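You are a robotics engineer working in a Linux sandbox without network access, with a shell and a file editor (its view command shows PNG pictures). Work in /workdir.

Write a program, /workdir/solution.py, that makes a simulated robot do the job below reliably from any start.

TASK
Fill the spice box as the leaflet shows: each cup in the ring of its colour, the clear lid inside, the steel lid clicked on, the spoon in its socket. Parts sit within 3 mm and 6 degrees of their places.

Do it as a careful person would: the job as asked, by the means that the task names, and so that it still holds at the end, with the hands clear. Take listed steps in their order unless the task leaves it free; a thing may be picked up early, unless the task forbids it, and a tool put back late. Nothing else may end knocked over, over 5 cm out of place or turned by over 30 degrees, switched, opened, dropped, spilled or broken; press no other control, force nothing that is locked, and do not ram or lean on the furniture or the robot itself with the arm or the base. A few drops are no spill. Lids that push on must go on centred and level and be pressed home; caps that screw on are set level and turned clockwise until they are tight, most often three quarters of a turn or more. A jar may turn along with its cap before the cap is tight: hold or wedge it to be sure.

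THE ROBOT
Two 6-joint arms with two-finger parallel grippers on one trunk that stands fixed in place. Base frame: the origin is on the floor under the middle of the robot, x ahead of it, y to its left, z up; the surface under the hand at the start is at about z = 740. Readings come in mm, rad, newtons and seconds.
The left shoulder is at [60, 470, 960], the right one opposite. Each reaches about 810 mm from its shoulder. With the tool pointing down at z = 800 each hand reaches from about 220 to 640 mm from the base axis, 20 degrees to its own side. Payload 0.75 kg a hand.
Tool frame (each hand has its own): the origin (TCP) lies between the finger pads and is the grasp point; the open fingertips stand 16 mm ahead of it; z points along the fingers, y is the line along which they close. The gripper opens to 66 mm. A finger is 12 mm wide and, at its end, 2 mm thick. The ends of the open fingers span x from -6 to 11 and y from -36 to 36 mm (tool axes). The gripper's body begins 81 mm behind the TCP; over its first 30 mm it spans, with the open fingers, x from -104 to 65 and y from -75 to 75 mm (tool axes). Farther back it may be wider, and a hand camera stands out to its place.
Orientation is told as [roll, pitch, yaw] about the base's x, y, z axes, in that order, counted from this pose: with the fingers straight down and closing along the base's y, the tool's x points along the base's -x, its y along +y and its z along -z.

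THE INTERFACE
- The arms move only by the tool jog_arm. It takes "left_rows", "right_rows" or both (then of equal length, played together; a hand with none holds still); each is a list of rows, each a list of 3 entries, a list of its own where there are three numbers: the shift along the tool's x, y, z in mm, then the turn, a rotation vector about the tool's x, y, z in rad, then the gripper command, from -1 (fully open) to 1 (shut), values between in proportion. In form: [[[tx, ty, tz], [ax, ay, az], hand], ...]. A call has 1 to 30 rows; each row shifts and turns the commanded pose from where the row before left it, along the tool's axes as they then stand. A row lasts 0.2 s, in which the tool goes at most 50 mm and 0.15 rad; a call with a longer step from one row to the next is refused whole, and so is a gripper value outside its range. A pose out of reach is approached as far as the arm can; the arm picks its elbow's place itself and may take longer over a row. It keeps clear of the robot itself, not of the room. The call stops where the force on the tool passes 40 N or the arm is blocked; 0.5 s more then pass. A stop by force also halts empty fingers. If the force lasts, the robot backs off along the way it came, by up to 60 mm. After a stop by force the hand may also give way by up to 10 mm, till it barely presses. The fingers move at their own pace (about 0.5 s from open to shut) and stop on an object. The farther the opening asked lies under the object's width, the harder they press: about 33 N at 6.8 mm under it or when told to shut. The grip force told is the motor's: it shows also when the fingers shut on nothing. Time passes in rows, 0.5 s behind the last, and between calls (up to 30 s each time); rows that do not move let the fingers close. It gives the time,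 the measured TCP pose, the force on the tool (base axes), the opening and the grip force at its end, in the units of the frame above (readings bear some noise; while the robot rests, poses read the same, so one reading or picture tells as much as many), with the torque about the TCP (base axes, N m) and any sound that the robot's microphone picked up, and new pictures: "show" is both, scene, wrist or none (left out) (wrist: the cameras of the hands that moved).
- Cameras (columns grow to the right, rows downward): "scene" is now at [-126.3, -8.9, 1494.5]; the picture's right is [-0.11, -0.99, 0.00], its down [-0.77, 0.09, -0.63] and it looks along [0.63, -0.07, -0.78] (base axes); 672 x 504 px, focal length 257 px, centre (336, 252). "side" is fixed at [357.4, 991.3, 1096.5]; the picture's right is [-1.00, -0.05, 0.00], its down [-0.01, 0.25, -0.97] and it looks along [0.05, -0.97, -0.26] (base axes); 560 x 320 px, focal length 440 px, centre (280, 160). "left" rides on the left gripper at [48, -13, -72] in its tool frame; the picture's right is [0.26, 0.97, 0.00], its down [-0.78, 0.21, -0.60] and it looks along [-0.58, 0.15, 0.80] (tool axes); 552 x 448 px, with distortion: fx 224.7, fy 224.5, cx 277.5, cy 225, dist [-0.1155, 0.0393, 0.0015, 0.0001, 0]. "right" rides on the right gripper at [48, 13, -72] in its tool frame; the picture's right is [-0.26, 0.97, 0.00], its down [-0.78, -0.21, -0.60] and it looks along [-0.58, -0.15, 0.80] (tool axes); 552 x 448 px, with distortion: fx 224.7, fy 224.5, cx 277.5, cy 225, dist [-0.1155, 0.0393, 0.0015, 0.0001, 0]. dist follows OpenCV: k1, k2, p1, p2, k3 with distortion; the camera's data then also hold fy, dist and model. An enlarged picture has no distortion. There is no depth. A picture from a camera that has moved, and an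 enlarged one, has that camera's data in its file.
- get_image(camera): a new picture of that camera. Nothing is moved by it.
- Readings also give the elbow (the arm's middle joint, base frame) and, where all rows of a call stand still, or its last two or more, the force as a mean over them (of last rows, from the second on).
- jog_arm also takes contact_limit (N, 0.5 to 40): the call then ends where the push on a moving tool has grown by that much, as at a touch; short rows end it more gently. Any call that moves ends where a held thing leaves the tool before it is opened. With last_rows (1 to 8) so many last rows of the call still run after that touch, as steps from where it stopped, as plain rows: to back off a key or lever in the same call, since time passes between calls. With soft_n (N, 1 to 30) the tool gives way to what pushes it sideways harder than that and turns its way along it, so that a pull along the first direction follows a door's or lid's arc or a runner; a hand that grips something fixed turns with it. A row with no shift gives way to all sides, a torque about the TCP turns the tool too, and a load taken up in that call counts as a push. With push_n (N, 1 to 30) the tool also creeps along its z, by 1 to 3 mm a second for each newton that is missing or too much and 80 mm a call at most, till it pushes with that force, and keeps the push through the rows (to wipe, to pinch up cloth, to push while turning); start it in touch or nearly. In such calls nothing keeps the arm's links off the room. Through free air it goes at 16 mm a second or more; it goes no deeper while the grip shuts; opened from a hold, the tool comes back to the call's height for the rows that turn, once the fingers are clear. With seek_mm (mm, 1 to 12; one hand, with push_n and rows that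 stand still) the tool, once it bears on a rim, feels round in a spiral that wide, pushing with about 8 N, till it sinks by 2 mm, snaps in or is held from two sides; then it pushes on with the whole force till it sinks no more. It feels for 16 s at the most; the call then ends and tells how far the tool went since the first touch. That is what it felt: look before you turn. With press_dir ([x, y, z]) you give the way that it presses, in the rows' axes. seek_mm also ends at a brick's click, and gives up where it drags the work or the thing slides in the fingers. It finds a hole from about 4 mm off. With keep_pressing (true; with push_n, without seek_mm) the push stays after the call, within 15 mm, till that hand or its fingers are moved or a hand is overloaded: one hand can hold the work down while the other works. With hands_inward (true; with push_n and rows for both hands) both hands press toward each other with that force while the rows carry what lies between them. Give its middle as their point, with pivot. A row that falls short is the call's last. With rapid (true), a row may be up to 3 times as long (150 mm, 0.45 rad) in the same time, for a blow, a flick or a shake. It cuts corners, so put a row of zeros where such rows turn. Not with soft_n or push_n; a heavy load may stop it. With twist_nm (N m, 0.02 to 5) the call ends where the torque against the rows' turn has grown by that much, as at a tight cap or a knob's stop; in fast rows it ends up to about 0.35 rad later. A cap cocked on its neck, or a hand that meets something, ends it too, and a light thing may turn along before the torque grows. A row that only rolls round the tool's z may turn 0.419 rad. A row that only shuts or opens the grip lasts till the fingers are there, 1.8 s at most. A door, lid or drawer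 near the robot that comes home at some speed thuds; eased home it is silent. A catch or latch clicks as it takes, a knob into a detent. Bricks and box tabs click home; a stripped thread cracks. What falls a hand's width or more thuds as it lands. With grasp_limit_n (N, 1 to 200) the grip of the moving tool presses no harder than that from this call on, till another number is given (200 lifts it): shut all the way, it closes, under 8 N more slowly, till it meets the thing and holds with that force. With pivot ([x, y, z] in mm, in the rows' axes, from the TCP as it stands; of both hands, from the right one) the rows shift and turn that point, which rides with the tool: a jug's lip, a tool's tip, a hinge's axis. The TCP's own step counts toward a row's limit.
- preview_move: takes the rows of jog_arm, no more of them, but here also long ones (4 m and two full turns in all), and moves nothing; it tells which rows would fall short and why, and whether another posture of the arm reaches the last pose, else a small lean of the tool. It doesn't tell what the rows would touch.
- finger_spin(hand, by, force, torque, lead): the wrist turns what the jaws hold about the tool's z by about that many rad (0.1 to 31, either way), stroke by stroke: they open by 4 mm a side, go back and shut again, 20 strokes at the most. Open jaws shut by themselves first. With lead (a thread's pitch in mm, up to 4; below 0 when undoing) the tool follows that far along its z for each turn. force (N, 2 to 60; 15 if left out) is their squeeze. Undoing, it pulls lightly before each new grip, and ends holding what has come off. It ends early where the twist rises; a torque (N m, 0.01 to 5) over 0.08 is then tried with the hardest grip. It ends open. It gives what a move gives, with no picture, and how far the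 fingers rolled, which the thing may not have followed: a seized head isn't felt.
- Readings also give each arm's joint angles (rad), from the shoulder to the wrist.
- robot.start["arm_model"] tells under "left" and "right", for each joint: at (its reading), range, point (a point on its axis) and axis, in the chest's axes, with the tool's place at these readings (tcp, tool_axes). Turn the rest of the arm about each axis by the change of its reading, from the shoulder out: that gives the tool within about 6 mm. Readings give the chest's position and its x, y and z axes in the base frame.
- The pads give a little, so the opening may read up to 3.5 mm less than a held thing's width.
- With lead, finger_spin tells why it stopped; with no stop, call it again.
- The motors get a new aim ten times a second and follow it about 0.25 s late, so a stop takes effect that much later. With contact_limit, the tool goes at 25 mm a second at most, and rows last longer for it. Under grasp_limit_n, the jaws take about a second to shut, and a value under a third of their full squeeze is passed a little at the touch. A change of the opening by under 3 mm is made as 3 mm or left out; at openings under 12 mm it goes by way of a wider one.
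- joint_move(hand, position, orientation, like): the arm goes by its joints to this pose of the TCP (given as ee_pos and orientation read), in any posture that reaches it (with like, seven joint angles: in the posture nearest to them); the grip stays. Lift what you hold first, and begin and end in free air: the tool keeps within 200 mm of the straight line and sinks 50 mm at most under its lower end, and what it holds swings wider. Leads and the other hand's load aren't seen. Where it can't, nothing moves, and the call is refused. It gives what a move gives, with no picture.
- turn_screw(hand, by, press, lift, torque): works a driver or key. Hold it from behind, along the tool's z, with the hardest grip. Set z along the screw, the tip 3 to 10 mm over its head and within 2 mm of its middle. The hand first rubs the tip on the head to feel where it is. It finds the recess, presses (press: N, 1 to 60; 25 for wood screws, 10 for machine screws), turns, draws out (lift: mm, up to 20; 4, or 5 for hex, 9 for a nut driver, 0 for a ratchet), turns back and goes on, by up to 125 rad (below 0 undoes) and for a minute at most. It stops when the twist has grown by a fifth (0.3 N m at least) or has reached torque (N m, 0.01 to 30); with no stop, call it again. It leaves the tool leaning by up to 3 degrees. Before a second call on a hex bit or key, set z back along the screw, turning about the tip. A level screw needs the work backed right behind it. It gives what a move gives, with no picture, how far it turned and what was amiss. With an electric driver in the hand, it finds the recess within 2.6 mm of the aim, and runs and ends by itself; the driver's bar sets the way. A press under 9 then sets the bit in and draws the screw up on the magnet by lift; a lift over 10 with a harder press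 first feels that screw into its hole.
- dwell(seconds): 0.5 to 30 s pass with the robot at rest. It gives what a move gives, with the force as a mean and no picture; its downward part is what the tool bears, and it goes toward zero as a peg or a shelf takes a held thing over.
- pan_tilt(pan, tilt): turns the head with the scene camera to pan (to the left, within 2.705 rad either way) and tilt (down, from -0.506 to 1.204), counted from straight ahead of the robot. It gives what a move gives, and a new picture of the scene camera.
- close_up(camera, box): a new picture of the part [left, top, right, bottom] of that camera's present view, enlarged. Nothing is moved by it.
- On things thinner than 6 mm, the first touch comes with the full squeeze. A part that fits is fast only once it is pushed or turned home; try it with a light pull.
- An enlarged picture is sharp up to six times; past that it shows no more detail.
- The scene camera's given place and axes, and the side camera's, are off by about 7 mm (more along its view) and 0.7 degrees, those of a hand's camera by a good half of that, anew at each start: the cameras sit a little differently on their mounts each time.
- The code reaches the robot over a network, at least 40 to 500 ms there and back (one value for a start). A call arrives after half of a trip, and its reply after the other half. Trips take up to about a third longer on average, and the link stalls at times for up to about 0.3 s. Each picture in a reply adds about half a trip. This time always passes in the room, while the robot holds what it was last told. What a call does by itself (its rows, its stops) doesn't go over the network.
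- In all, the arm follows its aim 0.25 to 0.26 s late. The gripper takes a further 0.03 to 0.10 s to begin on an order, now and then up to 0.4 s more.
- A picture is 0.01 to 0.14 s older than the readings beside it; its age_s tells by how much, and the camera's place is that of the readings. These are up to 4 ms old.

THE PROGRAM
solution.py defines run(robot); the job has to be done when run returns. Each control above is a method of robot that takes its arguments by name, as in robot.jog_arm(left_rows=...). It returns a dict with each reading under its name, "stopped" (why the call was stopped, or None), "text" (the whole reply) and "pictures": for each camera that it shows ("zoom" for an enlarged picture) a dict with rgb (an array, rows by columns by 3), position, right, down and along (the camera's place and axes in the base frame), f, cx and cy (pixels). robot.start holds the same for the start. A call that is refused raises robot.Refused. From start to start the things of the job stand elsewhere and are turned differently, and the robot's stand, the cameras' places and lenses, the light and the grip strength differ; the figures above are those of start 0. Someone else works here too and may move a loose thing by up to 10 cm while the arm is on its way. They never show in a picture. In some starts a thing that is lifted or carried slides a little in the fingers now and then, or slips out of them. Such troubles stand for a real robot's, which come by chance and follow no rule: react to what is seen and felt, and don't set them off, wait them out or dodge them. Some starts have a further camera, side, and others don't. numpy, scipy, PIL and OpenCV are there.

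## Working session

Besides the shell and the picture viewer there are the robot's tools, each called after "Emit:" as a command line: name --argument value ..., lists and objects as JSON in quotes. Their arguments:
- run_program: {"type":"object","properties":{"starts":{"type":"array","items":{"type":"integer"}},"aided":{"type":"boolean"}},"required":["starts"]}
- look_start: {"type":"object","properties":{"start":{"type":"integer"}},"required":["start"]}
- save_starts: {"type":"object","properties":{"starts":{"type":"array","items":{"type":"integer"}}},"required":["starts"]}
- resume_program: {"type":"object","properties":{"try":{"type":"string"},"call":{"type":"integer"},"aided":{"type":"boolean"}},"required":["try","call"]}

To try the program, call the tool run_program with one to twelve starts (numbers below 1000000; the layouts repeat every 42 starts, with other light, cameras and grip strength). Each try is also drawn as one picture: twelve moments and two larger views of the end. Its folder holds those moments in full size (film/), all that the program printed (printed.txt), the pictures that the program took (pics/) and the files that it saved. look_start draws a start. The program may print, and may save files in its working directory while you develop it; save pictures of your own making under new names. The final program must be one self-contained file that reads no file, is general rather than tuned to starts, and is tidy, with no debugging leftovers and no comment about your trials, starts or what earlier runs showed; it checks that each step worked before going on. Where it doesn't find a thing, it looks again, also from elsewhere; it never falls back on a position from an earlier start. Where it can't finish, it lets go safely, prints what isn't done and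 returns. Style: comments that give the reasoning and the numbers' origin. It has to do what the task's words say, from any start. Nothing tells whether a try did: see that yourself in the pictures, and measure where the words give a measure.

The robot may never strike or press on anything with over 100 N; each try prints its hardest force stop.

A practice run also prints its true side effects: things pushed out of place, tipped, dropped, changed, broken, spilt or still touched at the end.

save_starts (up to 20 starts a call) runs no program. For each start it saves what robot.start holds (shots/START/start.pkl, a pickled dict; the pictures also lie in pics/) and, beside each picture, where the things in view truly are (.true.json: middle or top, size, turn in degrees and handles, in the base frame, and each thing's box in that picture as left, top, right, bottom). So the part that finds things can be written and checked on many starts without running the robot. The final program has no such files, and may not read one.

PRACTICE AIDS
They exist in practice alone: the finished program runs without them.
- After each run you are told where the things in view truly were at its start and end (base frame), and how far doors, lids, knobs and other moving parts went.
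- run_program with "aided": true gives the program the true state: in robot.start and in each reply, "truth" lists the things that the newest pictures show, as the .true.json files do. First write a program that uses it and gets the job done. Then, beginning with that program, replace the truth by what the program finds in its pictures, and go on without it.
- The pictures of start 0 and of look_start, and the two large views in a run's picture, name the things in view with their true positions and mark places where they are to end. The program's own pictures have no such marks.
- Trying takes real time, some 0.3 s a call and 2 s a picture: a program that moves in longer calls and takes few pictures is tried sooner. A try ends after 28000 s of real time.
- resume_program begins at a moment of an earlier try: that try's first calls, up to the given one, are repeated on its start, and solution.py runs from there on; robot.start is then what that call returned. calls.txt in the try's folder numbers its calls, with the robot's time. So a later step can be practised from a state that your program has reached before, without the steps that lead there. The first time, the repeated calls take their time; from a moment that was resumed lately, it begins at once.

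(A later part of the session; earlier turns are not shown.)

View /workdir/runs/025_start29/film.png

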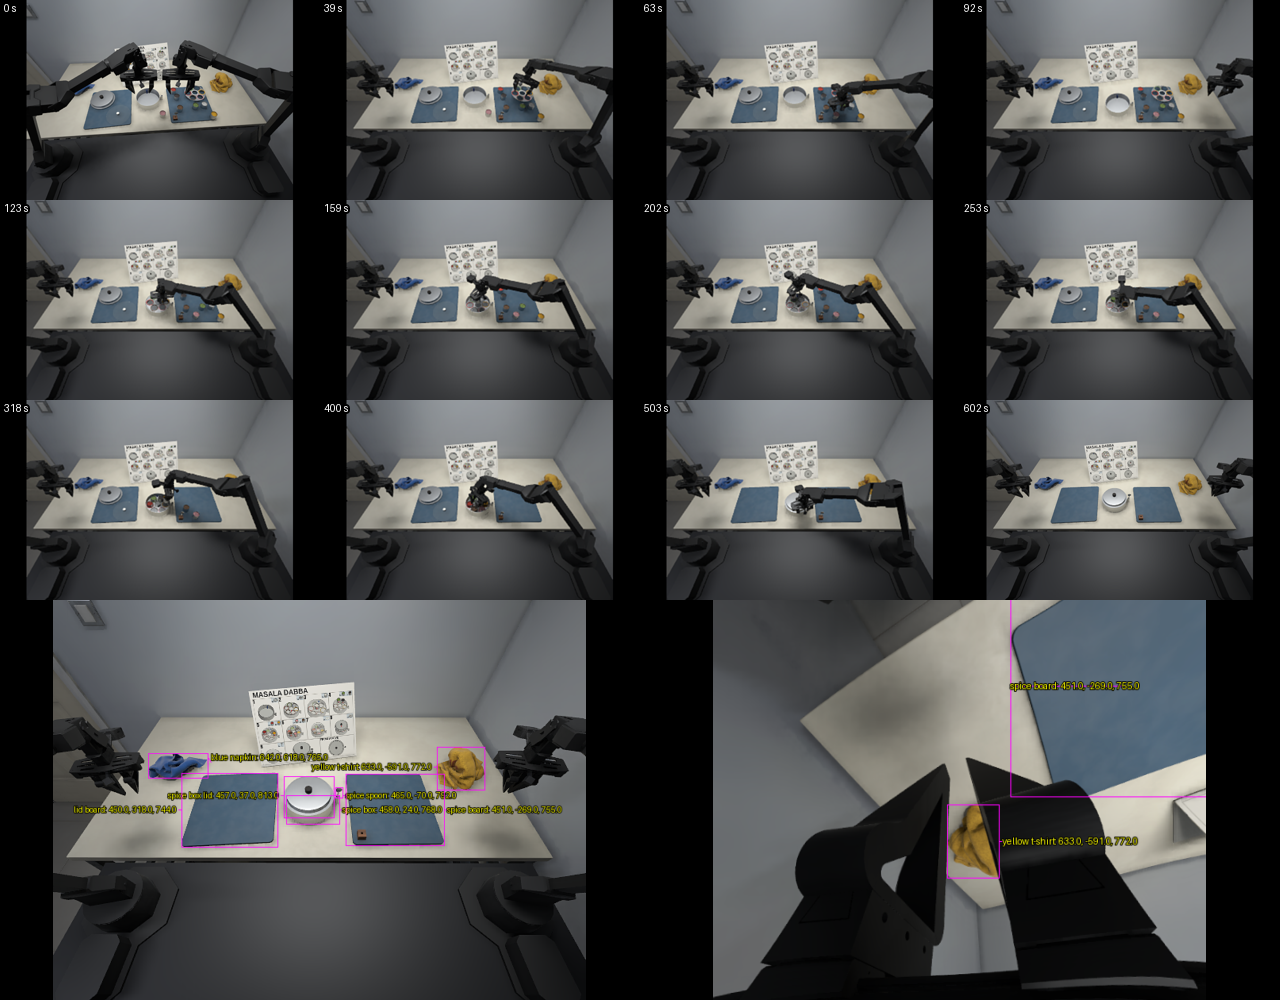

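Emit:
run_program --starts '[30,31,32,33,34,35,36,37,38,39,40,41]' --aided false

```text
start 30: the program ran to its end; ended at 569 s after 400 calls; force stops 0; side effects: none; picture: runs/026_start30/film.png
truly, at the start (base frame, mm): spice box middle [490.0, 68.0, 768.0], turned -90.0 degrees; cup holder middle [527.0, -281.0, 759.0], turned -90.0 degrees; salt cup middle [378.0, -209.0, 770.0], turned 167.0 degrees; turmeric cup middle [310.0, -302.0, 770.0], turned 59.0 degrees; mustard seed cup middle [518.0, -121.0, 770.0], turned 142.0 degrees; fennel cup middle [382.0, -306.0, 770.0], turned 36.0 degrees; chilli powder cup middle [606.0, -146.0, 770.0], turned 43.0 degrees; cumin cup middle [271.0, -193.0, 766.0], turned 152.0 degrees; rock salt cup middle [315.0, 8.0, 761.0], turned 155.0 degrees; clear inner lid middle [366.0, 286.0, 759.0], turned -93.0 degrees; spice spoon middle [315.0, -90.0, 791.0], turned -90.0 degrees; spice box lid middle [521.0, 404.0, 774.0], turned -93.0 degrees; spice board middle [450.0, -215.0, 755.0], turned -90.0 degrees; lid board middle [448.0, 348.0, 744.0], turned -93.0 degrees
truly, at the end (base frame, mm): spice box middle [476.0, 65.0, 768.0], turned -85.0 degrees; cup holder middle [474.0, 78.0, 755.0], turned -85.0 degrees; salt cup middle [476.0, 78.0, 766.0], turned -145.0 degrees; turmeric cup middle [478.0, 22.0, 766.0], turned 156.0 degrees; mustard seed cup middle [526.0, 54.0, 766.0], turned 56.0 degrees; fennel cup middle [521.0, 109.0, 766.0], turned 101.0 degrees; chilli powder cup middle [470.0, 135.0, 766.0], turned 93.0 degrees; cumin cup middle [423.0, 101.0, 766.0], turned 100.0 degrees; rock salt cup middle [428.0, 47.0, 766.0], turned 174.0 degrees; clear inner lid middle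 [475.0, 77.0, 798.0], turned -118.0 degrees; spice spoon middle [484.0, -27.0, 792.0], turned -85.0 degrees; spice box lid middle [475.0, 78.0, 813.0], turned -148.0 degrees; lid board middle [448.0, 348.0, 744.0], turned -93.0 degrees; yellow t-shirt middle [633.0, -541.0, 772.0], its own corners (two of the hem, then the upper outer ends) [[554.0, -545.0, 741.0], [626.0, -537.0, 741.0], [682.0, -639.0, 741.0], [578.0, -464.0, 741.0]], the middle of its top edge [717.0, -564.0, 745.0], 21% lying open; spice board middle [450.0, -215.0, 755.0], turned -90.0 degrees; blue napkin middle [642.0, 668.0, 765.0], its own corners [[600.0, 676.0, 741.0], [638.0, 778.0, 741.0], [592.0, 687.0, 789.0], [707.0, 544.0, 743.0]], 21% lying open
The spice box is filled and closed, and the spoon is in its socket.

start 31: the program ran to its end; ended at 606 s after 365 calls; force stops 0; side effects: none; picture: runs/026_start31/film.png
truly, at the start (base frame, mm): spice box middle [494.0, 17.0, 768.0], turned -90.0 degrees; cup holder middle [527.0, -363.0, 759.0], turned -2.0 degrees; salt cup middle [400.0, -220.0, 770.0], turned -90.0 degrees; turmeric cup middle [366.0, -418.0, 770.0], turned -79.0 degrees; mustard seed cup middle [316.0, -49.0, 761.0], turned -90.0 degrees; fennel cup middle [390.0, -297.0, 770.0], turned -90.0 degrees; chilli powder cup middle [596.0, -176.0, 770.0], turned -111.0 degrees; cumin cup middle [486.0, -212.0, 770.0], turned 86.0 degrees; rock salt cup middle [491.0, -144.0, 770.0], turned 118.0 degrees; clear inner lid middle [385.0, 233.0, 759.0], turned -90.0 degrees; spice spoon middle [315.0, -140.0, 791.0], turned -90.0 degrees; spice box lid middle [532.0, 360.0, 774.0], turned -90.0 degrees; spice board middle [450.0, -265.0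, 755.0], turned -90.0 degrees
truly, at the end (base frame, mm): spice box middle [466.0, 15.0, 768.0], turned -90.0 degrees; cup holder middle [465.0, 28.0, 755.0], turned -90.0 degrees; salt cup middle [466.0, 29.0, 766.0], turned -90.0 degrees; turmeric cup middle [465.0, -28.0, 766.0], turned -4.0 degrees; mustard seed cup middle [514.0, -1.0, 766.0], turned -121.0 degrees; fennel cup middle [515.0, 56.0, 766.0], turned -30.0 degrees; chilli powder cup middle [465.0, 84.0, 766.0], turned -112.0 degrees; cumin cup middle [418.0, 55.0, 766.0], turned 86.0 degrees; rock salt cup middle [417.0, 0.0, 766.0], turned 14.0 degrees; clear inner lid middle [465.0, 28.0, 798.0], turned -75.0 degrees; spice spoon middle [466.0, -78.0, 792.0], turned -89.0 degrees; spice box lid middle [466.0, 28.0, 813.0], turned -120.0 degrees; lid board middle [463.0, 299.0, 744.0], turned -90.0 degrees; spice board middle [450.0, -265.0, 755.0], turned -90.0 degrees; yellow t-shirt middle [633.0, -590.0, 772.0], its own corners (two of the hem, then the upper outer ends) [[554.0, -595.0, 741.0], [626.0, -587.0, 741.0], [682.0, -689.0, 741.0], [579.0, -513.0, 741.0]], the middle of its top edge [717.0, -613.0, 745.0], 21% lying open; blue napkin middle [641.0, 618.0, 765.0], its own corners [[600.0, 626.0, 741.0], [638.0, 728.0, 741.0], [592.0, 637.0, 789.0], [707.0, 494.0, 743.0]], 21% lying open
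The spice box is filled and closed, and the spoon is in its socket.

start 32: the program ran to its end; ended at 713 s after 387 calls; force stops 0; side effects: none; picture: runs/026_start32/film.png
truly, at the start (base frame, mm): spice box middle [541.0, 23.0, 768.0], turned -96.0 degrees; cup holder middle [561.0, -339.0, 759.0], turned -93.0 degrees; salt cup middle [440.0, -222.0, 770.0], turned -93.0 degrees; turmeric cup middle [345.0, -325.0, 770.0], turned 72.0 degrees; mustard seed cup middle [539.0, -199.0, 770.0], turned -128.0 degrees; fennel cup middle [426.0, -298.0, 770.0], turned -93.0 degrees; chilli powder cup middle [608.0, -155.0, 770.0], turned -93.0 degrees; cumin cup middle [347.0, -197.0, 770.0], turned 144.0 degrees; rock salt cup middle [367.0, -36.0, 761.0], turned -31.0 degrees; clear inner lid middle [423.0, 244.0, 759.0], turned -86.0 degrees; spice spoon middle [359.0, -138.0, 791.0], turned -93.0 degrees; spice box lid middle [561.0, 381.0, 774.0], turned -86.0 degrees; spice board middle [487.0, -269.0, 755.0], turned -93.0 degrees; lid board middle [496.0, 315.0, 744.0], turned -86.0 degrees
truly, at the end (base frame, mm): spice box middle [519.0, 16.0, 768.0], turned -93.0 degrees; cup holder middle [519.0, 29.0, 755.0], turned -94.0 degrees; salt cup middle [520.0, 29.0, 766.0], turned -83.0 degrees; turmeric cup middle [517.0, -26.0, 766.0], turned 128.0 degrees; mustard seed cup middle [565.0, -3.0, 766.0], turned -138.0 degrees; fennel cup middle [570.0, 54.0, 766.0], turned -36.0 degrees; chilli powder cup middle [523.0, 85.0, 766.0], turned -63.0 degrees; cumin cup middle [472.0, 60.0, 766.0], turned 155.0 degrees; rock salt cup middle [470.0, 5.0, 766.0], turned 18.0 degrees; clear inner lid middle [520.0, 28.0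, 798.0], turned -104.0 degrees; spice spoon middle [513.0, -78.0, 792.0], turned -94.0 degrees; spice box lid middle [519.0, 29.0, 813.0], turned -121.0 degrees; lid board middle [496.0, 315.0, 744.0], turned -86.0 degrees; spice board middle [487.0, -271.0, 755.0], turned -92.0 degrees; yellow t-shirt middle [683.0, -591.0, 772.0], its own corners (two of the hem, then the upper outer ends) [[604.0, -595.0, 741.0], [676.0, -587.0, 741.0], [732.0, -689.0, 741.0], [628.0, -514.0, 741.0]], the middle of its top edge [767.0, -614.0, 745.0], 21% lying open; blue napkin middle [692.0, 618.0, 765.0], its own corners [[650.0, 626.0, 741.0], [688.0, 728.0, 741.0], [642.0, 637.0, 789.0], [757.0, 494.0, 743.0]], 21% lying open
Trouble: the left hand does not see the rock salt where it should be.
The spice box is filled and closed, and the spoon is in its socket.

start 33: the program ran to its end; ended at 723 s after 474 calls; force stops 0; side effects: none; picture: runs/026_start33/film.png
truly, at the start (base frame, mm): spice box middle [574.0, 19.0, 768.0], turned -87.0 degrees; cup holder middle [686.0, -293.0, 756.0], turned -167.0 degrees; salt cup middle [500.0, -220.0, 770.0], turned -90.0 degrees; turmeric cup middle [369.0, -380.0, 766.0], turned -176.0 degrees; mustard seed cup middle [395.0, -12.0, 761.0], turned 16.0 degrees; fennel cup middle [490.0, -297.0, 770.0], turned -90.0 degrees; chilli powder cup middle [647.0, -130.0, 770.0], turned 119.0 degrees; cumin cup middle [367.0, -256.0, 766.0], turned 78.0 degrees; rock salt cup middle [434.0, -81.0, 761.0], turned 97.0 degrees; clear inner lid middle [460.0, 260.0, 759.0], turned -94.0 degrees; spice spoon middle [415.0, -140.0, 791.0], turned -90.0 degrees; spice box lid middle [617.0, 375.0, 774.0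], turned -94.0 degrees; spice board middle [550.0, -265.0, 755.0], turned -90.0 degrees
truly, at the end (base frame, mm): spice box middle [548.0, 16.0, 768.0], turned -88.0 degrees; cup holder middle [548.0, 29.0, 755.0], turned -89.0 degrees; salt cup middle [548.0, 28.0, 766.0], turned -89.0 degrees; turmeric cup middle [551.0, -27.0, 766.0], turned 111.0 degrees; mustard seed cup middle [597.0, 2.0, 766.0], turned -1.0 degrees; fennel cup middle [595.0, 57.0, 766.0], turned -89.0 degrees; chilli powder cup middle [546.0, 85.0, 766.0], turned 152.0 degrees; cumin cup middle [499.0, 56.0, 766.0], turned 10.0 degrees; rock salt cup middle [500.0, -1.0, 766.0], turned -121.0 degrees; clear inner lid middle [548.0, 29.0, 798.0], turned -136.0 degrees; spice spoon middle [551.0, -76.0, 792.0], turned -89.0 degrees; spice box lid middle [548.0, 29.0, 813.0], turned -121.0 degrees; lid board middle [542.0, 320.0, 744.0], turned -94.0 degrees; spice board middle [550.0, -265.0, 755.0], turned -90.0 degrees
Trouble: stopped in row 4 (left hand): the held thing left the tool.
Trouble: as the mustard sits in the fingers, it cannot be put down there.
The spice box is filled and closed, and the spoon is in its socket.

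start 34: the program ran to its end; ended at 614 s after 363 calls; force stops 0; side effects: none; picture: runs/026_start34/film.png
truly, at the start (base frame, mm): spice box middle [487.0, 31.0, 768.0], turned -89.0 degrees; cup holder middle [527.0, -331.0, 759.0], turned -90.0 degrees; salt cup middle [400.0, -220.0, 770.0], turned -90.0 degrees; turmeric cup middle [319.0, -436.0, 766.0], turned -21.0 degrees; mustard seed cup middle [324.0, -31.0, 761.0], turned 38.0 degrees; fennel cup middle [403.0, -305.0, 770.0], turned 83.0 degrees; chilli powder cup middle [609.0, -133.0, 770.0], turned -109.0 degrees; cumin cup middle [375.0, -151.0, 770.0], turned 158.0 degrees; rock salt cup middle [458.0, -183.0, 770.0], turned -179.0 degrees; clear inner lid middle [355.0, 249.0, 759.0], turned -88.0 degrees; spice spoon middle [315.0, -140.0, 791.0], turned -90.0 degrees; spice box lid middle [499.0, 379.0, 774.0], turned -88.0 degrees; spice board middle [450.0, -265.0, 755.0], turned -90.0 degrees; lid board middle [431.0, 317.0, 744.0], turned -88.0 degrees
truly, at the end (base frame, mm): spice box middle [461.0, 14.0, 768.0], turned -88.0 degrees; cup holder middle [460.0, 27.0, 755.0], turned -88.0 degrees; salt cup middle [461.0, 27.0, 766.0], turned -103.0 degrees; turmeric cup middle [463.0, -29.0, 766.0], turned 135.0 degrees; mustard seed cup middle [510.0, 2.0, 766.0], turned -4.0 degrees; fennel cup middle [509.0, 56.0, 766.0], turned 144.0 degrees; chilli powder cup middle [459.0, 83.0, 766.0], turned -62.0 degrees; cumin cup middle [411.0, 54.0, 766.0], turned 114.0 degrees; rock salt cup middle [414.0, -2.0, 766.0], turned -177.0 degrees; clear inner lid middle [459.0, 27.0, 798.0], turned -101.0 degrees; spice spoon middle [465.0, -78.0,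 792.0], turned -88.0 degrees; spice box lid middle [460.0, 27.0, 813.0], turned -116.0 degrees; lid board middle [431.0, 317.0, 744.0], turned -88.0 degrees; spice board middle [450.0, -265.0, 755.0], turned -90.0 degrees; yellow t-shirt middle [633.0, -590.0, 772.0], its own corners (two of the hem, then the upper outer ends) [[554.0, -595.0, 741.0], [626.0, -587.0, 741.0], [682.0, -689.0, 741.0], [579.0, -513.0, 741.0]], the middle of its top edge [717.0, -613.0, 745.0], 21% lying open; blue napkin middle [641.0, 618.0, 765.0], its own corners [[600.0, 626.0, 741.0], [638.0, 728.0, 741.0], [592.0, 637.0, 789.0], [707.0, 494.0, 743.0]], 21% lying open
The spice box is filled and closed, and the spoon is in its socket.

start 35: the program ran to its end; ended at 536 s after 346 calls; force stops 0; side effects: none; picture: runs/026_start35/film.png
truly, at the start (base frame, mm): spice box middle [486.0, 20.0, 768.0], turned -93.0 degrees; cup holder middle [578.0, -301.0, 759.0], turned -77.0 degrees; salt cup middle [400.0, -220.0, 770.0], turned -90.0 degrees; turmeric cup middle [270.0, -336.0, 766.0], turned -91.0 degrees; mustard seed cup middle [470.0, -151.0, 770.0], turned 138.0 degrees; fennel cup middle [416.0, -335.0, 770.0], turned 159.0 degrees; chilli powder cup middle [612.0, -137.0, 770.0], turned -111.0 degrees; cumin cup middle [307.0, -208.0, 770.0], turned -133.0 degrees; rock salt cup middle [395.0, -145.0, 770.0], turned -90.0 degrees; clear inner lid middle [382.0, 248.0, 759.0], turned -87.0 degrees; spice spoon middle [315.0, -140.0, 791.0], turned -90.0 degrees; spice box lid middle [523.0, 382.0, 774.0], turned -87.0 degrees; spice board middle [450.0, -265.0, 755.0], turned -90.0 degrees; lid board middle [456.0, 318.0, 744.0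], turned -87.0 degrees
truly, at the end (base frame, mm): spice box middle [461.0, 18.0, 768.0], turned -95.0 degrees; cup holder middle [461.0, 31.0, 755.0], turned -95.0 degrees; salt cup middle [462.0, 32.0, 766.0], turned -97.0 degrees; turmeric cup middle [456.0, -24.0, 766.0], turned 130.0 degrees; mustard seed cup middle [508.0, -1.0, 766.0], turned -3.0 degrees; fennel cup middle [513.0, 54.0, 766.0], turned 137.0 degrees; chilli powder cup middle [467.0, 87.0, 766.0], turned -70.0 degrees; cumin cup middle [416.0, 64.0, 766.0], turned -139.0 degrees; rock salt cup middle [412.0, 8.0, 766.0], turned 159.0 degrees; clear inner lid middle [462.0, 31.0, 798.0], turned -108.0 degrees; spice spoon middle [451.0, -74.0, 792.0], turned -95.0 degrees; spice box lid middle [462.0, 31.0, 813.0], turned -123.0 degrees; lid board middle [456.0, 318.0, 744.0], turned -87.0 degrees; spice board middle [450.0, -265.0, 755.0], turned -90.0 degrees; yellow t-shirt middle [633.0, -591.0, 772.0], its own corners (two of the hem, then the upper outer ends) [[554.0, -595.0, 741.0], [626.0, -587.0, 741.0], [682.0, -689.0, 741.0], [578.0, -514.0, 741.0]], the middle of its top edge [717.0, -614.0, 745.0], 21% lying open; blue napkin middle [642.0, 618.0, 765.0], its own corners [[600.0, 626.0, 741.0], [638.0, 728.0, 741.0], [592.0, 637.0, 789.0], [707.0, 494.0, 743.0]], 21% lying open
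The spice box is filled and closed, and the spoon is in its socket.

start 36: the program ran to its end; ended at 478 s after 275 calls; force stops 0; side effects: none; picture: runs/026_start36/film.png
truly, at the start (base frame, mm): spice box middle [540.0, 66.0, 768.0], turned -87.0 degrees; cup holder middle [593.0, -302.0, 759.0], turned -176.0 degrees; salt cup middle [450.0, -170.0, 770.0], turned -90.0 degrees; turmeric cup middle [427.0, -386.0, 766.0], turned 102.0 degrees; mustard seed cup middle [545.0, -128.0, 770.0], turned 166.0 degrees; fennel cup middle [459.0, -231.0, 770.0], turned 4.0 degrees; chilli powder cup middle [644.0, -140.0, 770.0], turned 157.0 degrees; cumin cup middle [430.0, -102.0, 770.0], turned 128.0 degrees; rock salt cup middle [345.0, 4.0, 761.0], turned -178.0 degrees; clear inner lid middle [423.0, 292.0, 759.0], turned -84.0 degrees; spice spoon middle [365.0, -90.0, 791.0], turned -90.0 degrees; spice box lid middle [557.0, 433.0, 774.0], turned -84.0 degrees; spice board middle [500.0, -215.0, 755.0], turned -90.0 degrees; lid board middle [494.0, 366.0, 744.0], turned -84.0 degrees
truly, at the end (base frame, mm): spice box middle [384.0, 55.0, 768.0], turned -86.0 degrees; cup holder middle [576.0, -276.0, 759.0], turned -179.0 degrees; salt cup middle [450.0, -170.0, 770.0], turned -90.0 degrees; turmeric cup middle [427.0, -386.0, 766.0], turned 102.0 degrees; mustard seed cup middle [545.0, -128.0, 770.0], turned 166.0 degrees; fennel cup middle [459.0, -231.0, 770.0], turned 4.0 degrees; chilli powder cup middle [644.0, -140.0, 770.0], turned 157.0 degrees; cumin cup middle [430.0, -102.0, 770.0], turned 128.0 degrees; rock salt cup middle [376.0, -282.0, 770.0], turned -178.0 degrees; clear inner lid middle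 [423.0, 292.0, 759.0], turned -84.0 degrees; spice spoon middle [365.0, -90.0, 791.0], turned -90.0 degrees; spice box lid middle [557.0, 433.0, 774.0], turned -84.0 degrees; lid board middle [494.0, 366.0, 744.0], turned -84.0 degrees; yellow t-shirt middle [683.0, -541.0, 772.0], its own corners (two of the hem, then the upper outer ends) [[604.0, -545.0, 741.0], [676.0, -537.0, 741.0], [732.0, -639.0, 741.0], [628.0, -464.0, 741.0]], the middle of its top edge [767.0, -564.0, 745.0], 21% lying open; spice board middle [500.0, -215.0, 755.0], turned -90.0 degrees; blue napkin middle [692.0, 668.0, 765.0], its own corners [[650.0, 676.0, 741.0], [688.0, 778.0, 741.0], [642.0, 687.0, 789.0], [757.0, 544.0, 743.0]], 21% lying open
Trouble: as the holder sits in the fingers, it cannot be put down there.
Trouble: as the holder sits in the fingers, it cannot be put down there.
Trouble: as the holder sits in the fingers, it cannot be put down there.
Trouble: as the holder sits in the fingers, it cannot be put down there.
Trouble: as the holder sits in the fingers, it cannot be put down there.
Trouble: as the holder sits in the fingers, it cannot be put down there.
Trouble: as the holder sits in the fingers, it cannot be put down there.
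Trouble: as the holder sits in the fingers, it cannot be put down there.
Trouble: as the holder sits in the fingers, it cannot be put down there.
Not in place: holder, salt, fennel, mustard, chilli, turmeric, rock salt, cumin, clear lid, steel lid, spoon.

start 37: the program ran to its end; ended at 555 s after 392 calls; force stops 0; side effects: none; picture: runs/026_start37/film.png
truly, at the start (base frame, mm): spice box middle [516.0, 21.0, 768.0], turned -100.0 degrees; cup holder middle [524.0, -338.0, 759.0], turned -86.0 degrees; salt cup middle [390.0, -236.0, 770.0], turned -86.0 degrees; turmeric cup middle [358.0, -429.0, 770.0], turned 30.0 degrees; mustard seed cup middle [468.0, -205.0, 770.0], turned 28.0 degrees; fennel cup middle [385.0, -314.0, 770.0], turned -86.0 degrees; chilli powder cup middle [566.0, -145.0, 770.0], turned 5.0 degrees; cumin cup middle [352.0, -172.0, 770.0], turned -57.0 degrees; rock salt cup middle [307.0, -53.0, 761.0], turned -95.0 degrees; clear inner lid middle [377.0, 252.0, 759.0], turned -91.0 degrees; spice spoon middle [299.0, -163.0, 791.0], turned -86.0 degrees; spice box lid middle [527.0, 375.0, 774.0], turned -91.0 degrees; spice board middle [443.0, -278.0, 755.0], turned -86.0 degrees; lid board middle [456.0, 316.0, 744.0], turned -91.0 degrees
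truly, at the end (base frame, mm): spice box middle [488.0, 16.0, 768.0], turned -99.0 degrees; cup holder middle [491.0, 30.0, 755.0], turned -100.0 degrees; salt cup middle [490.0, 30.0, 766.0], turned -109.0 degrees; turmeric cup middle [480.0, -25.0, 766.0], turned 109.0 degrees; mustard seed cup middle [534.0, -6.0, 766.0], turned -12.0 degrees; fennel cup middle [544.0, 49.0, 766.0], turned -34.0 degrees; chilli powder cup middle [499.0, 84.0, 766.0], turned 28.0 degrees; cumin cup middle [447.0, 66.0, 766.0], turned -126.0 degrees; rock salt cup middle [438.0, 10.0, 766.0], turned -118.0 degrees; clear inner lid middle [491.0, 28.0, 798.0], turned -68.0 degrees; spice spoon middle [473.0, -76.0, 792.0], turned -99.0 degrees; spice box lid middle [491.0, 29.0, 813.0], turned -128.0 degrees; lid board middle [456.0, 316.0, 744.0], turned -91.0 degrees; spice board middle [443.0, -278.0, 755.0], turned -86.0 degrees; yellow t-shirt middle [633.0, -591.0, 772.0], its own corners (two of the hem, then the upper outer ends) [[554.0, -595.0, 741.0], [626.0, -587.0, 741.0], [682.0, -689.0, 741.0], [578.0, -514.0, 741.0]], the middle of its top edge [717.0, -614.0, 745.0], 21% lying open; blue napkin middle [642.0, 618.0, 765.0], its own corners [[600.0, 626.0, 741.0], [638.0, 728.0, 741.0], [592.0, 637.0, 789.0], [707.0, 494.0, 743.0]], 21% lying open
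The spice box is filled and closed, and the spoon is in its socket.

start 38: the program ran to its end; ended at 725 s after 433 calls; force stops 0; side effects: none; picture: runs/026_start38/film.png
truly, at the start (base frame, mm): spice box middle [490.0, -82.0, 768.0], turned -90.0 degrees; cup holder middle [542.0, -416.0, 759.0], turned 5.0 degrees; salt cup middle [403.0, -334.0, 770.0], turned -89.0 degrees; turmeric cup middle [248.0, -477.0, 761.0], turned -94.0 degrees; mustard seed cup middle [497.0, -275.0, 770.0], turned -91.0 degrees; fennel cup middle [395.0, -412.0, 770.0], turned -89.0 degrees; chilli powder cup middle [609.0, -232.0, 770.0], turned 65.0 degrees; cumin cup middle [310.0, -314.0, 770.0], turned -172.0 degrees; rock salt cup middle [307.0, -119.0, 761.0], turned -66.0 degrees; clear inner lid middle [362.0, 144.0, 759.0], turned -91.0 degrees; spice spoon middle [316.0, -257.0, 791.0], turned -89.0 degrees; spice box lid middle [513.0, 267.0, 774.0], turned -91.0 degrees; spice board middle [454.0, -378.0, 755.0], turned -89.0 degrees; lid board middle [442.0, 208.0, 744.0], turned -91.0 degrees
truly, at the end (base frame, mm): spice box middle [456.0, -74.0, 768.0], turned -93.0 degrees; cup holder middle [457.0, -61.0, 755.0], turned -93.0 degrees; salt cup middle [457.0, -60.0, 766.0], turned -97.0 degrees; turmeric cup middle [454.0, -117.0, 766.0], turned 127.0 degrees; mustard seed cup middle [505.0, -91.0, 766.0], turned -3.0 degrees; fennel cup middle [507.0, -35.0, 766.0], turned -91.0 degrees; chilli powder cup middle [460.0, -4.0, 766.0], turned 123.0 degrees; cumin cup middle [410.0, -31.0, 766.0], turned 79.0 degrees; rock salt cup middle [407.0, -87.0, 766.0], turned -98.0 degrees; clear inner lid middle [456.0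, -60.0, 798.0], turned -139.0 degrees; spice spoon middle [451.0, -166.0, 792.0], turned -93.0 degrees; spice box lid middle [457.0, -61.0, 813.0], turned -124.0 degrees; spice board middle [454.0, -378.0, 755.0], turned -89.0 degrees; blue napkin middle [642.0, 518.0, 765.0], its own corners [[600.0, 526.0, 741.0], [638.0, 628.0, 741.0], [592.0, 537.0, 789.0], [707.0, 394.0, 743.0]], 21% lying open; lid board middle [442.0, 208.0, 744.0], turned -91.0 degrees; yellow t-shirt middle [633.0, -691.0, 772.0], its own corners (two of the hem, then the upper outer ends) [[554.0, -695.0, 741.0], [626.0, -687.0, 741.0], [682.0, -789.0, 741.0], [578.0, -614.0, 741.0]], the middle of its top edge [717.0, -714.0, 745.0], 21% lying open
Trouble: stopped in row 4 (right hand): the held thing left the tool.
The spice box is filled and closed, and the spoon is in its socket.

start 39: the program ran to its end; ended at 108 s after 56 calls; force stops 0; side effects: none; picture: runs/026_start39/film.png
truly, at the start (base frame, mm): spice box middle [545.0, 127.0, 768.0], turned -89.0 degrees; cup holder middle [609.0, -256.0, 759.0], turned -127.0 degrees; salt cup middle [449.0, -131.0, 770.0], turned -88.0 degrees; turmeric cup middle [421.0, -313.0, 770.0], turned 78.0 degrees; mustard seed cup middle [507.0, -57.0, 770.0], turned -166.0 degrees; fennel cup middle [442.0, -208.0, 770.0], turned -88.0 degrees; chilli powder cup middle [603.0, -74.0, 770.0], turned -109.0 degrees; cumin cup middle [336.0, -141.0, 770.0], turned 97.0 degrees; rock salt cup middle [441.0, -56.0, 770.0], turned -88.0 degrees; clear inner lid middle [428.0, 350.0, 759.0], turned -92.0 degrees; spice spoon middle [361.0, -54.0, 791.0], turned -88.0 degrees; spice box lid middle [580.0,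 472.0, 774.0], turned -92.0 degrees; spice board middle [500.0, -174.0, 755.0], turned -88.0 degrees; lid board middle [508.0, 414.0, 744.0], turned -92.0 degrees
truly, at the end (base frame, mm): spice box middle [375.0, 93.0, 768.0], turned -91.0 degrees; cup holder middle [609.0, -256.0, 759.0], turned -127.0 degrees; salt cup middle [449.0, -131.0, 770.0], turned -88.0 degrees; turmeric cup middle [421.0, -313.0, 770.0], turned 78.0 degrees; mustard seed cup middle [507.0, -57.0, 770.0], turned -166.0 degrees; fennel cup middle [442.0, -208.0, 770.0], turned -88.0 degrees; chilli powder cup middle [603.0, -74.0, 770.0], turned -109.0 degrees; cumin cup middle [336.0, -141.0, 770.0], turned 97.0 degrees; rock salt cup middle [441.0, -56.0, 770.0], turned -88.0 degrees; clear inner lid middle [428.0, 350.0, 759.0], turned -92.0 degrees; spice spoon middle [361.0, -54.0, 791.0], turned -88.0 degrees; spice box lid middle [580.0, 472.0, 774.0], turned -92.0 degrees; lid board middle [508.0, 414.0, 744.0], turned -92.0 degrees; yellow t-shirt middle [683.0, -491.0, 772.0], its own corners (two of the hem, then the upper outer ends) [[604.0, -495.0, 741.0], [676.0, -487.0, 741.0], [732.0, -589.0, 741.0], [628.0, -414.0, 741.0]], the middle of its top edge [767.0, -514.0, 745.0], 21% lying open
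Trouble: no hand can bring the holder nearer to its place.
Trouble: no hand can bring the holder nearer to its place.
Trouble: no hand can bring the holder nearer to its place.
Trouble: no hand can bring the holder nearer to its place.
Trouble: no hand can bring the holder nearer to its place.
Trouble: no hand can bring the holder nearer to its place.
Trouble: no hand can bring the holder nearer to its place.
Trouble: no hand can bring the holder nearer to its place.
Trouble: no hand can bring the holder nearer to its place.
Not in place: holder, salt, fennel, mustard, chilli, turmeric, rock salt, cumin, clear lid, steel lid, spoon.

start 40: the program ran to its end; ended at 996 s after 426 calls; force stops 0; side effects: none; picture: runs/026_start40/film.png
truly, at the start (base frame, mm): spice box middle [543.0, 37.0, 768.0], turned -92.0 degrees; cup holder middle [525.0, -371.0, 759.0], turned -76.0 degrees; salt cup middle [400.0, -220.0, 770.0], turned -90.0 degrees; turmeric cup middle [245.0, -345.0, 761.0], turned 92.0 degrees; mustard seed cup middle [310.0, -33.0, 761.0], turned -159.0 degrees; fennel cup middle [390.0, -297.0, 770.0], turned -90.0 degrees; chilli powder cup middle [564.0, -223.0, 770.0], turned -127.0 degrees; cumin cup middle [471.0, -194.0, 770.0], turned 135.0 degrees; rock salt cup middle [395.0, -145.0, 770.0], turned -90.0 degrees; clear inner lid middle [387.0, 247.0, 759.0], turned -88.0 degrees; spice spoon middle [315.0, -140.0, 791.0], turned -90.0 degrees; spice box lid middle [531.0, 378.0, 774.0], turned -88.0 degrees; spice board middle [450.0, -265.0, 755.0], turned -90.0 degrees; lid board middle [463.0, 315.0, 744.0], turned -88.0 degrees
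truly, at the end (base frame, mm): spice box middle [409.0, 1.0, 768.0], turned -90.0 degrees; cup holder middle [409.0, 14.0, 755.0], turned -91.0 degrees; salt cup middle [409.0, 12.0, 766.0], turned -91.0 degrees; turmeric cup middle [324.0, -345.0, 770.0], turned 60.0 degrees; mustard seed cup middle [457.0, -15.0, 766.0], turned 140.0 degrees; fennel cup middle [458.0, 41.0, 766.0], turned -31.0 degrees; chilli powder cup middle [410.0, 69.0, 766.0], turned -127.0 degrees; cumin cup middle [471.0, -194.0, 770.0], turned 135.0 degrees; rock salt cup middle [395.0, -145.0, 770.0], turned -90.0 degrees; clear inner lid middle [387.0, 247.0, 759.0], turned -88.0 degrees; spice spoon middle [315.0, -140.0, 791.0], turned -90.0 degrees; spice box lid middle [531.0, 378.0, 774.0], turned -88.0 degrees; lid board middle [463.0, 315.0, 744.0], turned -88.0 degrees; blue napkin middle [642.0, 618.0, 765.0], its own corners [[600.0, 626.0, 741.0], [638.0, 728.0, 741.0], [592.0, 637.0, 789.0], [707.0, 494.0, 743.0]], 21% lying open
Trouble: the left hand does not see the box where it should be.
Trouble: the fingers do not get down to the turmeric.
Trouble: the right hand does not see the turmeric where it should be.
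Trouble: the right hand does not see the turmeric where it should be.
Trouble: the turmeric is nowhere to be seen.
Trouble: the right hand does not see the turmeric where it should be.
Trouble: the right hand does not recognise the things under it.
Trouble: the right hand does not recognise the things under it.
Not in place: turmeric, rock salt, cumin, clear lid, steel lid, spoon.

start 41: the program ran to its end; ended at 580 s after 389 calls; force stops 0; side effects: none; picture: runs/026_start41/film.png
truly, at the start (base frame, mm): spice box middle [476.0, 25.0, 768.0], turned -92.0 degrees; cup holder middle [533.0, -327.0, 759.0], turned -85.0 degrees; salt cup middle [397.0, -228.0, 770.0], turned -85.0 degrees; turmeric cup middle [350.0, -400.0, 770.0], turned -23.0 degrees; mustard seed cup middle [503.0, -136.0, 770.0], turned -144.0 degrees; fennel cup middle [394.0, -306.0, 770.0], turned -85.0 degrees; chilli powder cup middle [591.0, -156.0, 770.0], turned 8.0 degrees; cumin cup middle [326.0, -39.0, 761.0], turned -22.0 degrees; rock salt cup middle [410.0, -158.0, 770.0], turned 120.0 degrees; clear inner lid middle [372.0, 242.0, 759.0], turned -88.0 degrees; spice spoon middle [305.0, -156.0, 791.0], turned -85.0 degrees; spice box lid middle [515.0, 374.0, 774.0], turned -88.0 degrees; spice board middle [451.0, -268.0, 755.0], turned -85.0 degrees; lid board middle [447.0, 311.0, 744.0], turned -88.0 degrees
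truly, at the end (base frame, mm): spice box middle [454.0, 15.0, 768.0], turned -93.0 degrees; cup holder middle [455.0, 27.0, 755.0], turned -93.0 degrees; salt cup middle [455.0, 29.0, 766.0], turned -89.0 degrees; turmeric cup middle [452.0, -29.0, 766.0], turned 79.0 degrees; mustard seed cup middle [502.0, -3.0, 766.0], turned 122.0 degrees; fennel cup middle [505.0, 53.0, 766.0], turned -25.0 degrees; chilli powder cup middle [458.0, 84.0, 766.0], turned 50.0 degrees; cumin cup middle [408.0, 56.0, 766.0], turned 5.0 degrees; rock salt cup middle [405.0, 2.0, 766.0], turned 72.0 degrees; clear inner lid middle [455.0, 27.0, 798.0], turned -135.0 degrees; spice spoon middle [448.0, -77.0, 792.0], turned -92.0 degrees; spice box lid middle [455.0, 28.0, 813.0], turned -124.0 degrees; lid board middle [447.0, 311.0, 744.0], turned -88.0 degrees; spice board middle [451.0, -268.0, 755.0], turned -85.0 degrees; yellow t-shirt middle [633.0, -590.0, 772.0], its own corners (two of the hem, then the upper outer ends) [[554.0, -595.0, 741.0], [626.0, -587.0, 741.0], [682.0, -689.0, 741.0], [579.0, -513.0, 741.0]], the middle of its top edge [717.0, -613.0, 745.0], 21% lying open; blue napkin middle [641.0, 618.0, 765.0], its own corners [[600.0, 626.0, 741.0], [638.0, 728.0, 741.0], [592.0, 637.0, 789.0], [707.0, 494.0, 743.0]], 21% lying open
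Trouble: the left hand does not see the steel lid where it should be.
Trouble: stopped in row 5 (left hand): the held thing left the tool.
The spice box is filled and closed, and the spoon is in its socket.
```

```bash
cd /workdir/dev; ls; wc -l src/*; cat build.sh; cat ed.py; cat src/00_head* src/10_* 
```

```text
a.txt
a1.pkl
a1.py
a2.py
a3.py
a4.py
a5.py
a6.py
a7.py
b.txt
base0.py
batch.py
build.sh
cl.py
ctl0.py
debug.py
e1.py
e2.py
e3.py
e4.py
e5.py
e6.py
e7.py
e8.py
ed.py
f15.png
f6.png
good016.py
good019.py
good025.py
kin0.py
lay.py
lib.py
m.png
mkdrop.py
mont.py
n1.py
n2.py
n3.py
n4.py
n5.py
n6.py
n7.py
par.sh
rp.py
runs.txt
scn.py
sh1.py
sh2.py
sh3.py
sh4.py
sh5.py
sl.py
sp_m.py
src
src_019
src_025
t_board.py
t_fall.py
t_hand.py
t_head.py
t_head2.py
t_home.py
t_inbox.py
t_plan.py
t_scan.py
t_side.py
t_side2.py
t_sp1.py
t_sp2.py
t_spn.py
t_surv.py
t_tint.py
vis0.py
x_drop.py
x_fall.py
x_inbox.py
x_shots.py
x_spoon.py
    17 src/00_head.py
   140 src/10_geom.py
    78 src/20_shape.py
   104 src/25_things.py
   173 src/30_fit.py
   274 src/40_world.py
   243 src/50_survey.py
   151 src/60_arm.py
   278 src/70_plan.py
   489 src/80_job.py
  1947 total
cd /workdir/dev
if [ "$1" = clean ]; then cat src/*.py | grep -v '^ *note(' | python3 -c "
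import sys,re
s=re.sub(r'\n+(# ------)', r'\n\n\n\1', sys.stdin.read()); sys.stdout.write(re.sub(r'\n{4,}', '\n\n\n', s))" > ../solution.py; else cat src/*.py debug.py $1 > ../solution.py; fi
python3 -m py_compile ../solution.py; rm -rf ../__pycache__
class F:
    def __init__(s,n): s.p='/workdir/dev/src/'+n+'.py' if n[0].isdigit() else '/workdir/dev/'+n; s.s=open(s.p).read()
    def rep(s,a,b,n=1):
        assert a in s.s, a
        assert n==0 or s.s.count(a)==n, (s.s.count(a),a)
        s.s=s.s.replace(a,b); open(s.p,'w').write(s.s); return s
    def between(s,a,b,new):
        i=s.s.index(a); j=s.s.index(b,i); s.s=s.s[:i]+new+s.s[j:]; open(s.p,'w').write(s.s); return s
"""Fill the spice box as its leaflet shows.

The leaflet's order: the holder into the box with its notch on the key; salt; fennel and mustard; chilli
and turmeric; rock salt and cumin, each in the ring of its colour; the clear lid; the steel lid, pressed
until it snaps; and last the spoon, handle down, in the socket on the box's side.

The parts have 1 to 2 mm of play, while the arms' readings are several millimetres and degrees off. So
nothing is placed by the readings alone:
- Every thing is a simple shape whose edges are fitted to pictures (Shape, View, fit).
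- One filter keeps the poses of the things, each held part's seat in the fingers, and the errors of
  arms and cameras, and every fit improves all of them (Belief, World).
- Before each action the head checks that the loose things are where they were, and searches anew for
  any that were moved or have fallen (Survey).
- The arms are steered by where the hands truly are (Arm), along ways and with grasps that are chosen
  for reach and clearance (Planner). The box is slid to where both hands reach into it, and back.
- Each part is looked at before it is taken, in the fingers, over its place and after it is let go (Job).
"""
import contextlib
import copy
from collections import Counter, namedtuple

import cv2
import numpy as np
from scipy.spatial import ConvexHull
from scipy.spatial.transform import Rotation

# Lengths are in mm and angles in rad. A pose is a 4 x 4 matrix; a small change of a pose is six
# numbers in the pose's own axes, a shift and then a rotation vector.
DEG = np.pi / 180
UP = np.array([0.0, 0.0, 1.0])
RNG = np.random.default_rng(0)
inv, norm = np.linalg.inv, np.linalg.norm


class Trouble(Exception):
    """A step did not work out; the text says what was seen or felt."""


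# ---------------------------------------------------------------------------------- geometry

def rot_x(a):
    return np.array([[1, 0, 0], [0, np.cos(a), -np.sin(a)], [0, np.sin(a), np.cos(a)]])


def rot_y(a):
    return np.array([[np.cos(a), 0, np.sin(a)], [0, 1, 0], [-np.sin(a), 0, np.cos(a)]])


def rot_z(a):
    return np.array([[np.cos(a), -np.sin(a), 0], [np.sin(a), np.cos(a), 0], [0, 0, 1]])


def turn(vector):
    return Rotation.from_rotvec(vector).as_matrix()


def turn_of(R):
    return cv2.Rodrigues(np.ascontiguousarray(R[:3, :3]))[0].ravel()


def pose(p=(0, 0, 0), R=None):
    T = np.eye(4)
    T[:3, 3] = p
    if R is not None:
        T[:3, :3] = R
    return T


def nudged(T, d):
    return T @ pose(d[:3], turn(d[3:]))


def between(A, B):
    """The change that nudges A into B."""
    D = inv(A) @ B
    return np.r_[D[:3, 3], turn_of(D)]


def shifted(T, v):
    return pose(T[:3, 3] + v, T[:3, :3])


def apply(T, points):
    return np.asarray(points, float) @ T[:3, :3].T + T[:3, 3]


def unit(v):
    return v / (norm(v, axis=-1, keepdims=True) + 1e-12)


def heading(a):
    return np.stack([np.cos(a), np.sin(a), np.zeros_like(a)], -1)


def wrap(a):
    return (a + np.pi) % (2 * np.pi) - np.pi


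def yaw_of(T):
    return np.arctan2(T[1, 0] - T[0, 1], T[0, 0] + T[1, 1])


def tilt_of(T):
    return np.arccos(np.clip(T[2, 2], -1, 1))


def upright(p, yaw=0.0):
    return pose(p, rot_z(yaw))


# -------------------------------------------------------------------------------- kinematics

# From the arm model in robot.start, which is the same for both arms: waist, shoulder, elbow,
# forearm roll, wrist pitch, hand roll. The upper arm is cranked by 60 mm over its 300 mm.
SHOULDER = {"left": np.array([60.0, 470.0, 960.0]), "right": np.array([60.0, -470.0, 960.0])}
UPPER_ARM, FOREARM, HAND, CRANK = np.hypot(300, 60), 300.0, 199.7, np.arctan2(60, 300)
FLANGE = np.array([[0, 0, 1.0], [0, 1, 0], [-1, 0, 0]])
DOWN = np.diag([-1.0, 1.0, -1.0])
STRETCH = 594.0      # farthest use of the 606 mm from shoulder to wrist; the elbow needs some bend
# N m for each radian that a joint lies off its command, from the force readings while pressing.
STIFFNESS = np.array([43, 265, 227, 78, 37, 10.4])
DRIFT = 0.0005       # change of a joint's offset over a move of 300 mm


def forward(side, q):
    a, b = q[1] + CRANK, q[1] + q[2] - np.pi / 2
    wrist = rot_z(q[0]) @ [UPPER_ARM * np.sin(a) + FOREARM * np.cos(b), 0,
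                           UPPER_ARM * np.cos(a) - FOREARM * np.sin(b)]
    R = rot_z(q[0]) @ rot_y(b) @ rot_x(q[3]) @ rot_y(q[4]) @ rot_x(q[5]) @ FLANGE
    return pose(SHOULDER[side] + wrist + HAND * R[:, 2], R)


def wrist_of(side, T):
    return T[:3, 3] - HAND * T[:3, 2] - SHOULDER[side]


def joints(side, T):
    """Joint angles with the elbow up; a pose out of reach gives the stretched arm."""
    w = wrist_of(side, T)
    r, d = np.hypot(w[0], w[1]), min(norm(w), UPPER_ARM + FOREARM - 0.01)
    waist = np.arctan2(w[1], w[0])
    a = np.arctan2(r, w[2]) - np.arccos((UPPER_ARM ** 2 + d * d - FOREARM ** 2) / (2 * UPPER_ARM * d))
    b = np.arctan2(UPPER_ARM * np.cos(a) - w[2], r - UPPER_ARM * np.sin(a))
    M = (rot_z(waist) @ rot_y(b)).T @ T[:3, :3] @ FLANGE.T
    return np.array([waist, a - CRANK, b + np.pi / 2 - a + CRANK, np.arctan2(M[1, 0], -M[2, 0]),
                     np.arccos(np.clip(M[0, 0], -1, 1)), np.arctan2(M[0, 1], M[0, 2])])


def tool_axes(yaw, lean=0.0):
    """Fingers down, turned by yaw; a positive lean swings their tips away from the camera."""
    return rot_z(yaw) @ rot_y(-lean) @ DOWN


def read_pose(reply, side):
    R = Rotation.from_euler("xyz", reply[side + "_orientation"]).as_matrix() @ DOWN
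    return pose(reply[side + "_ee_pos"], R)
```

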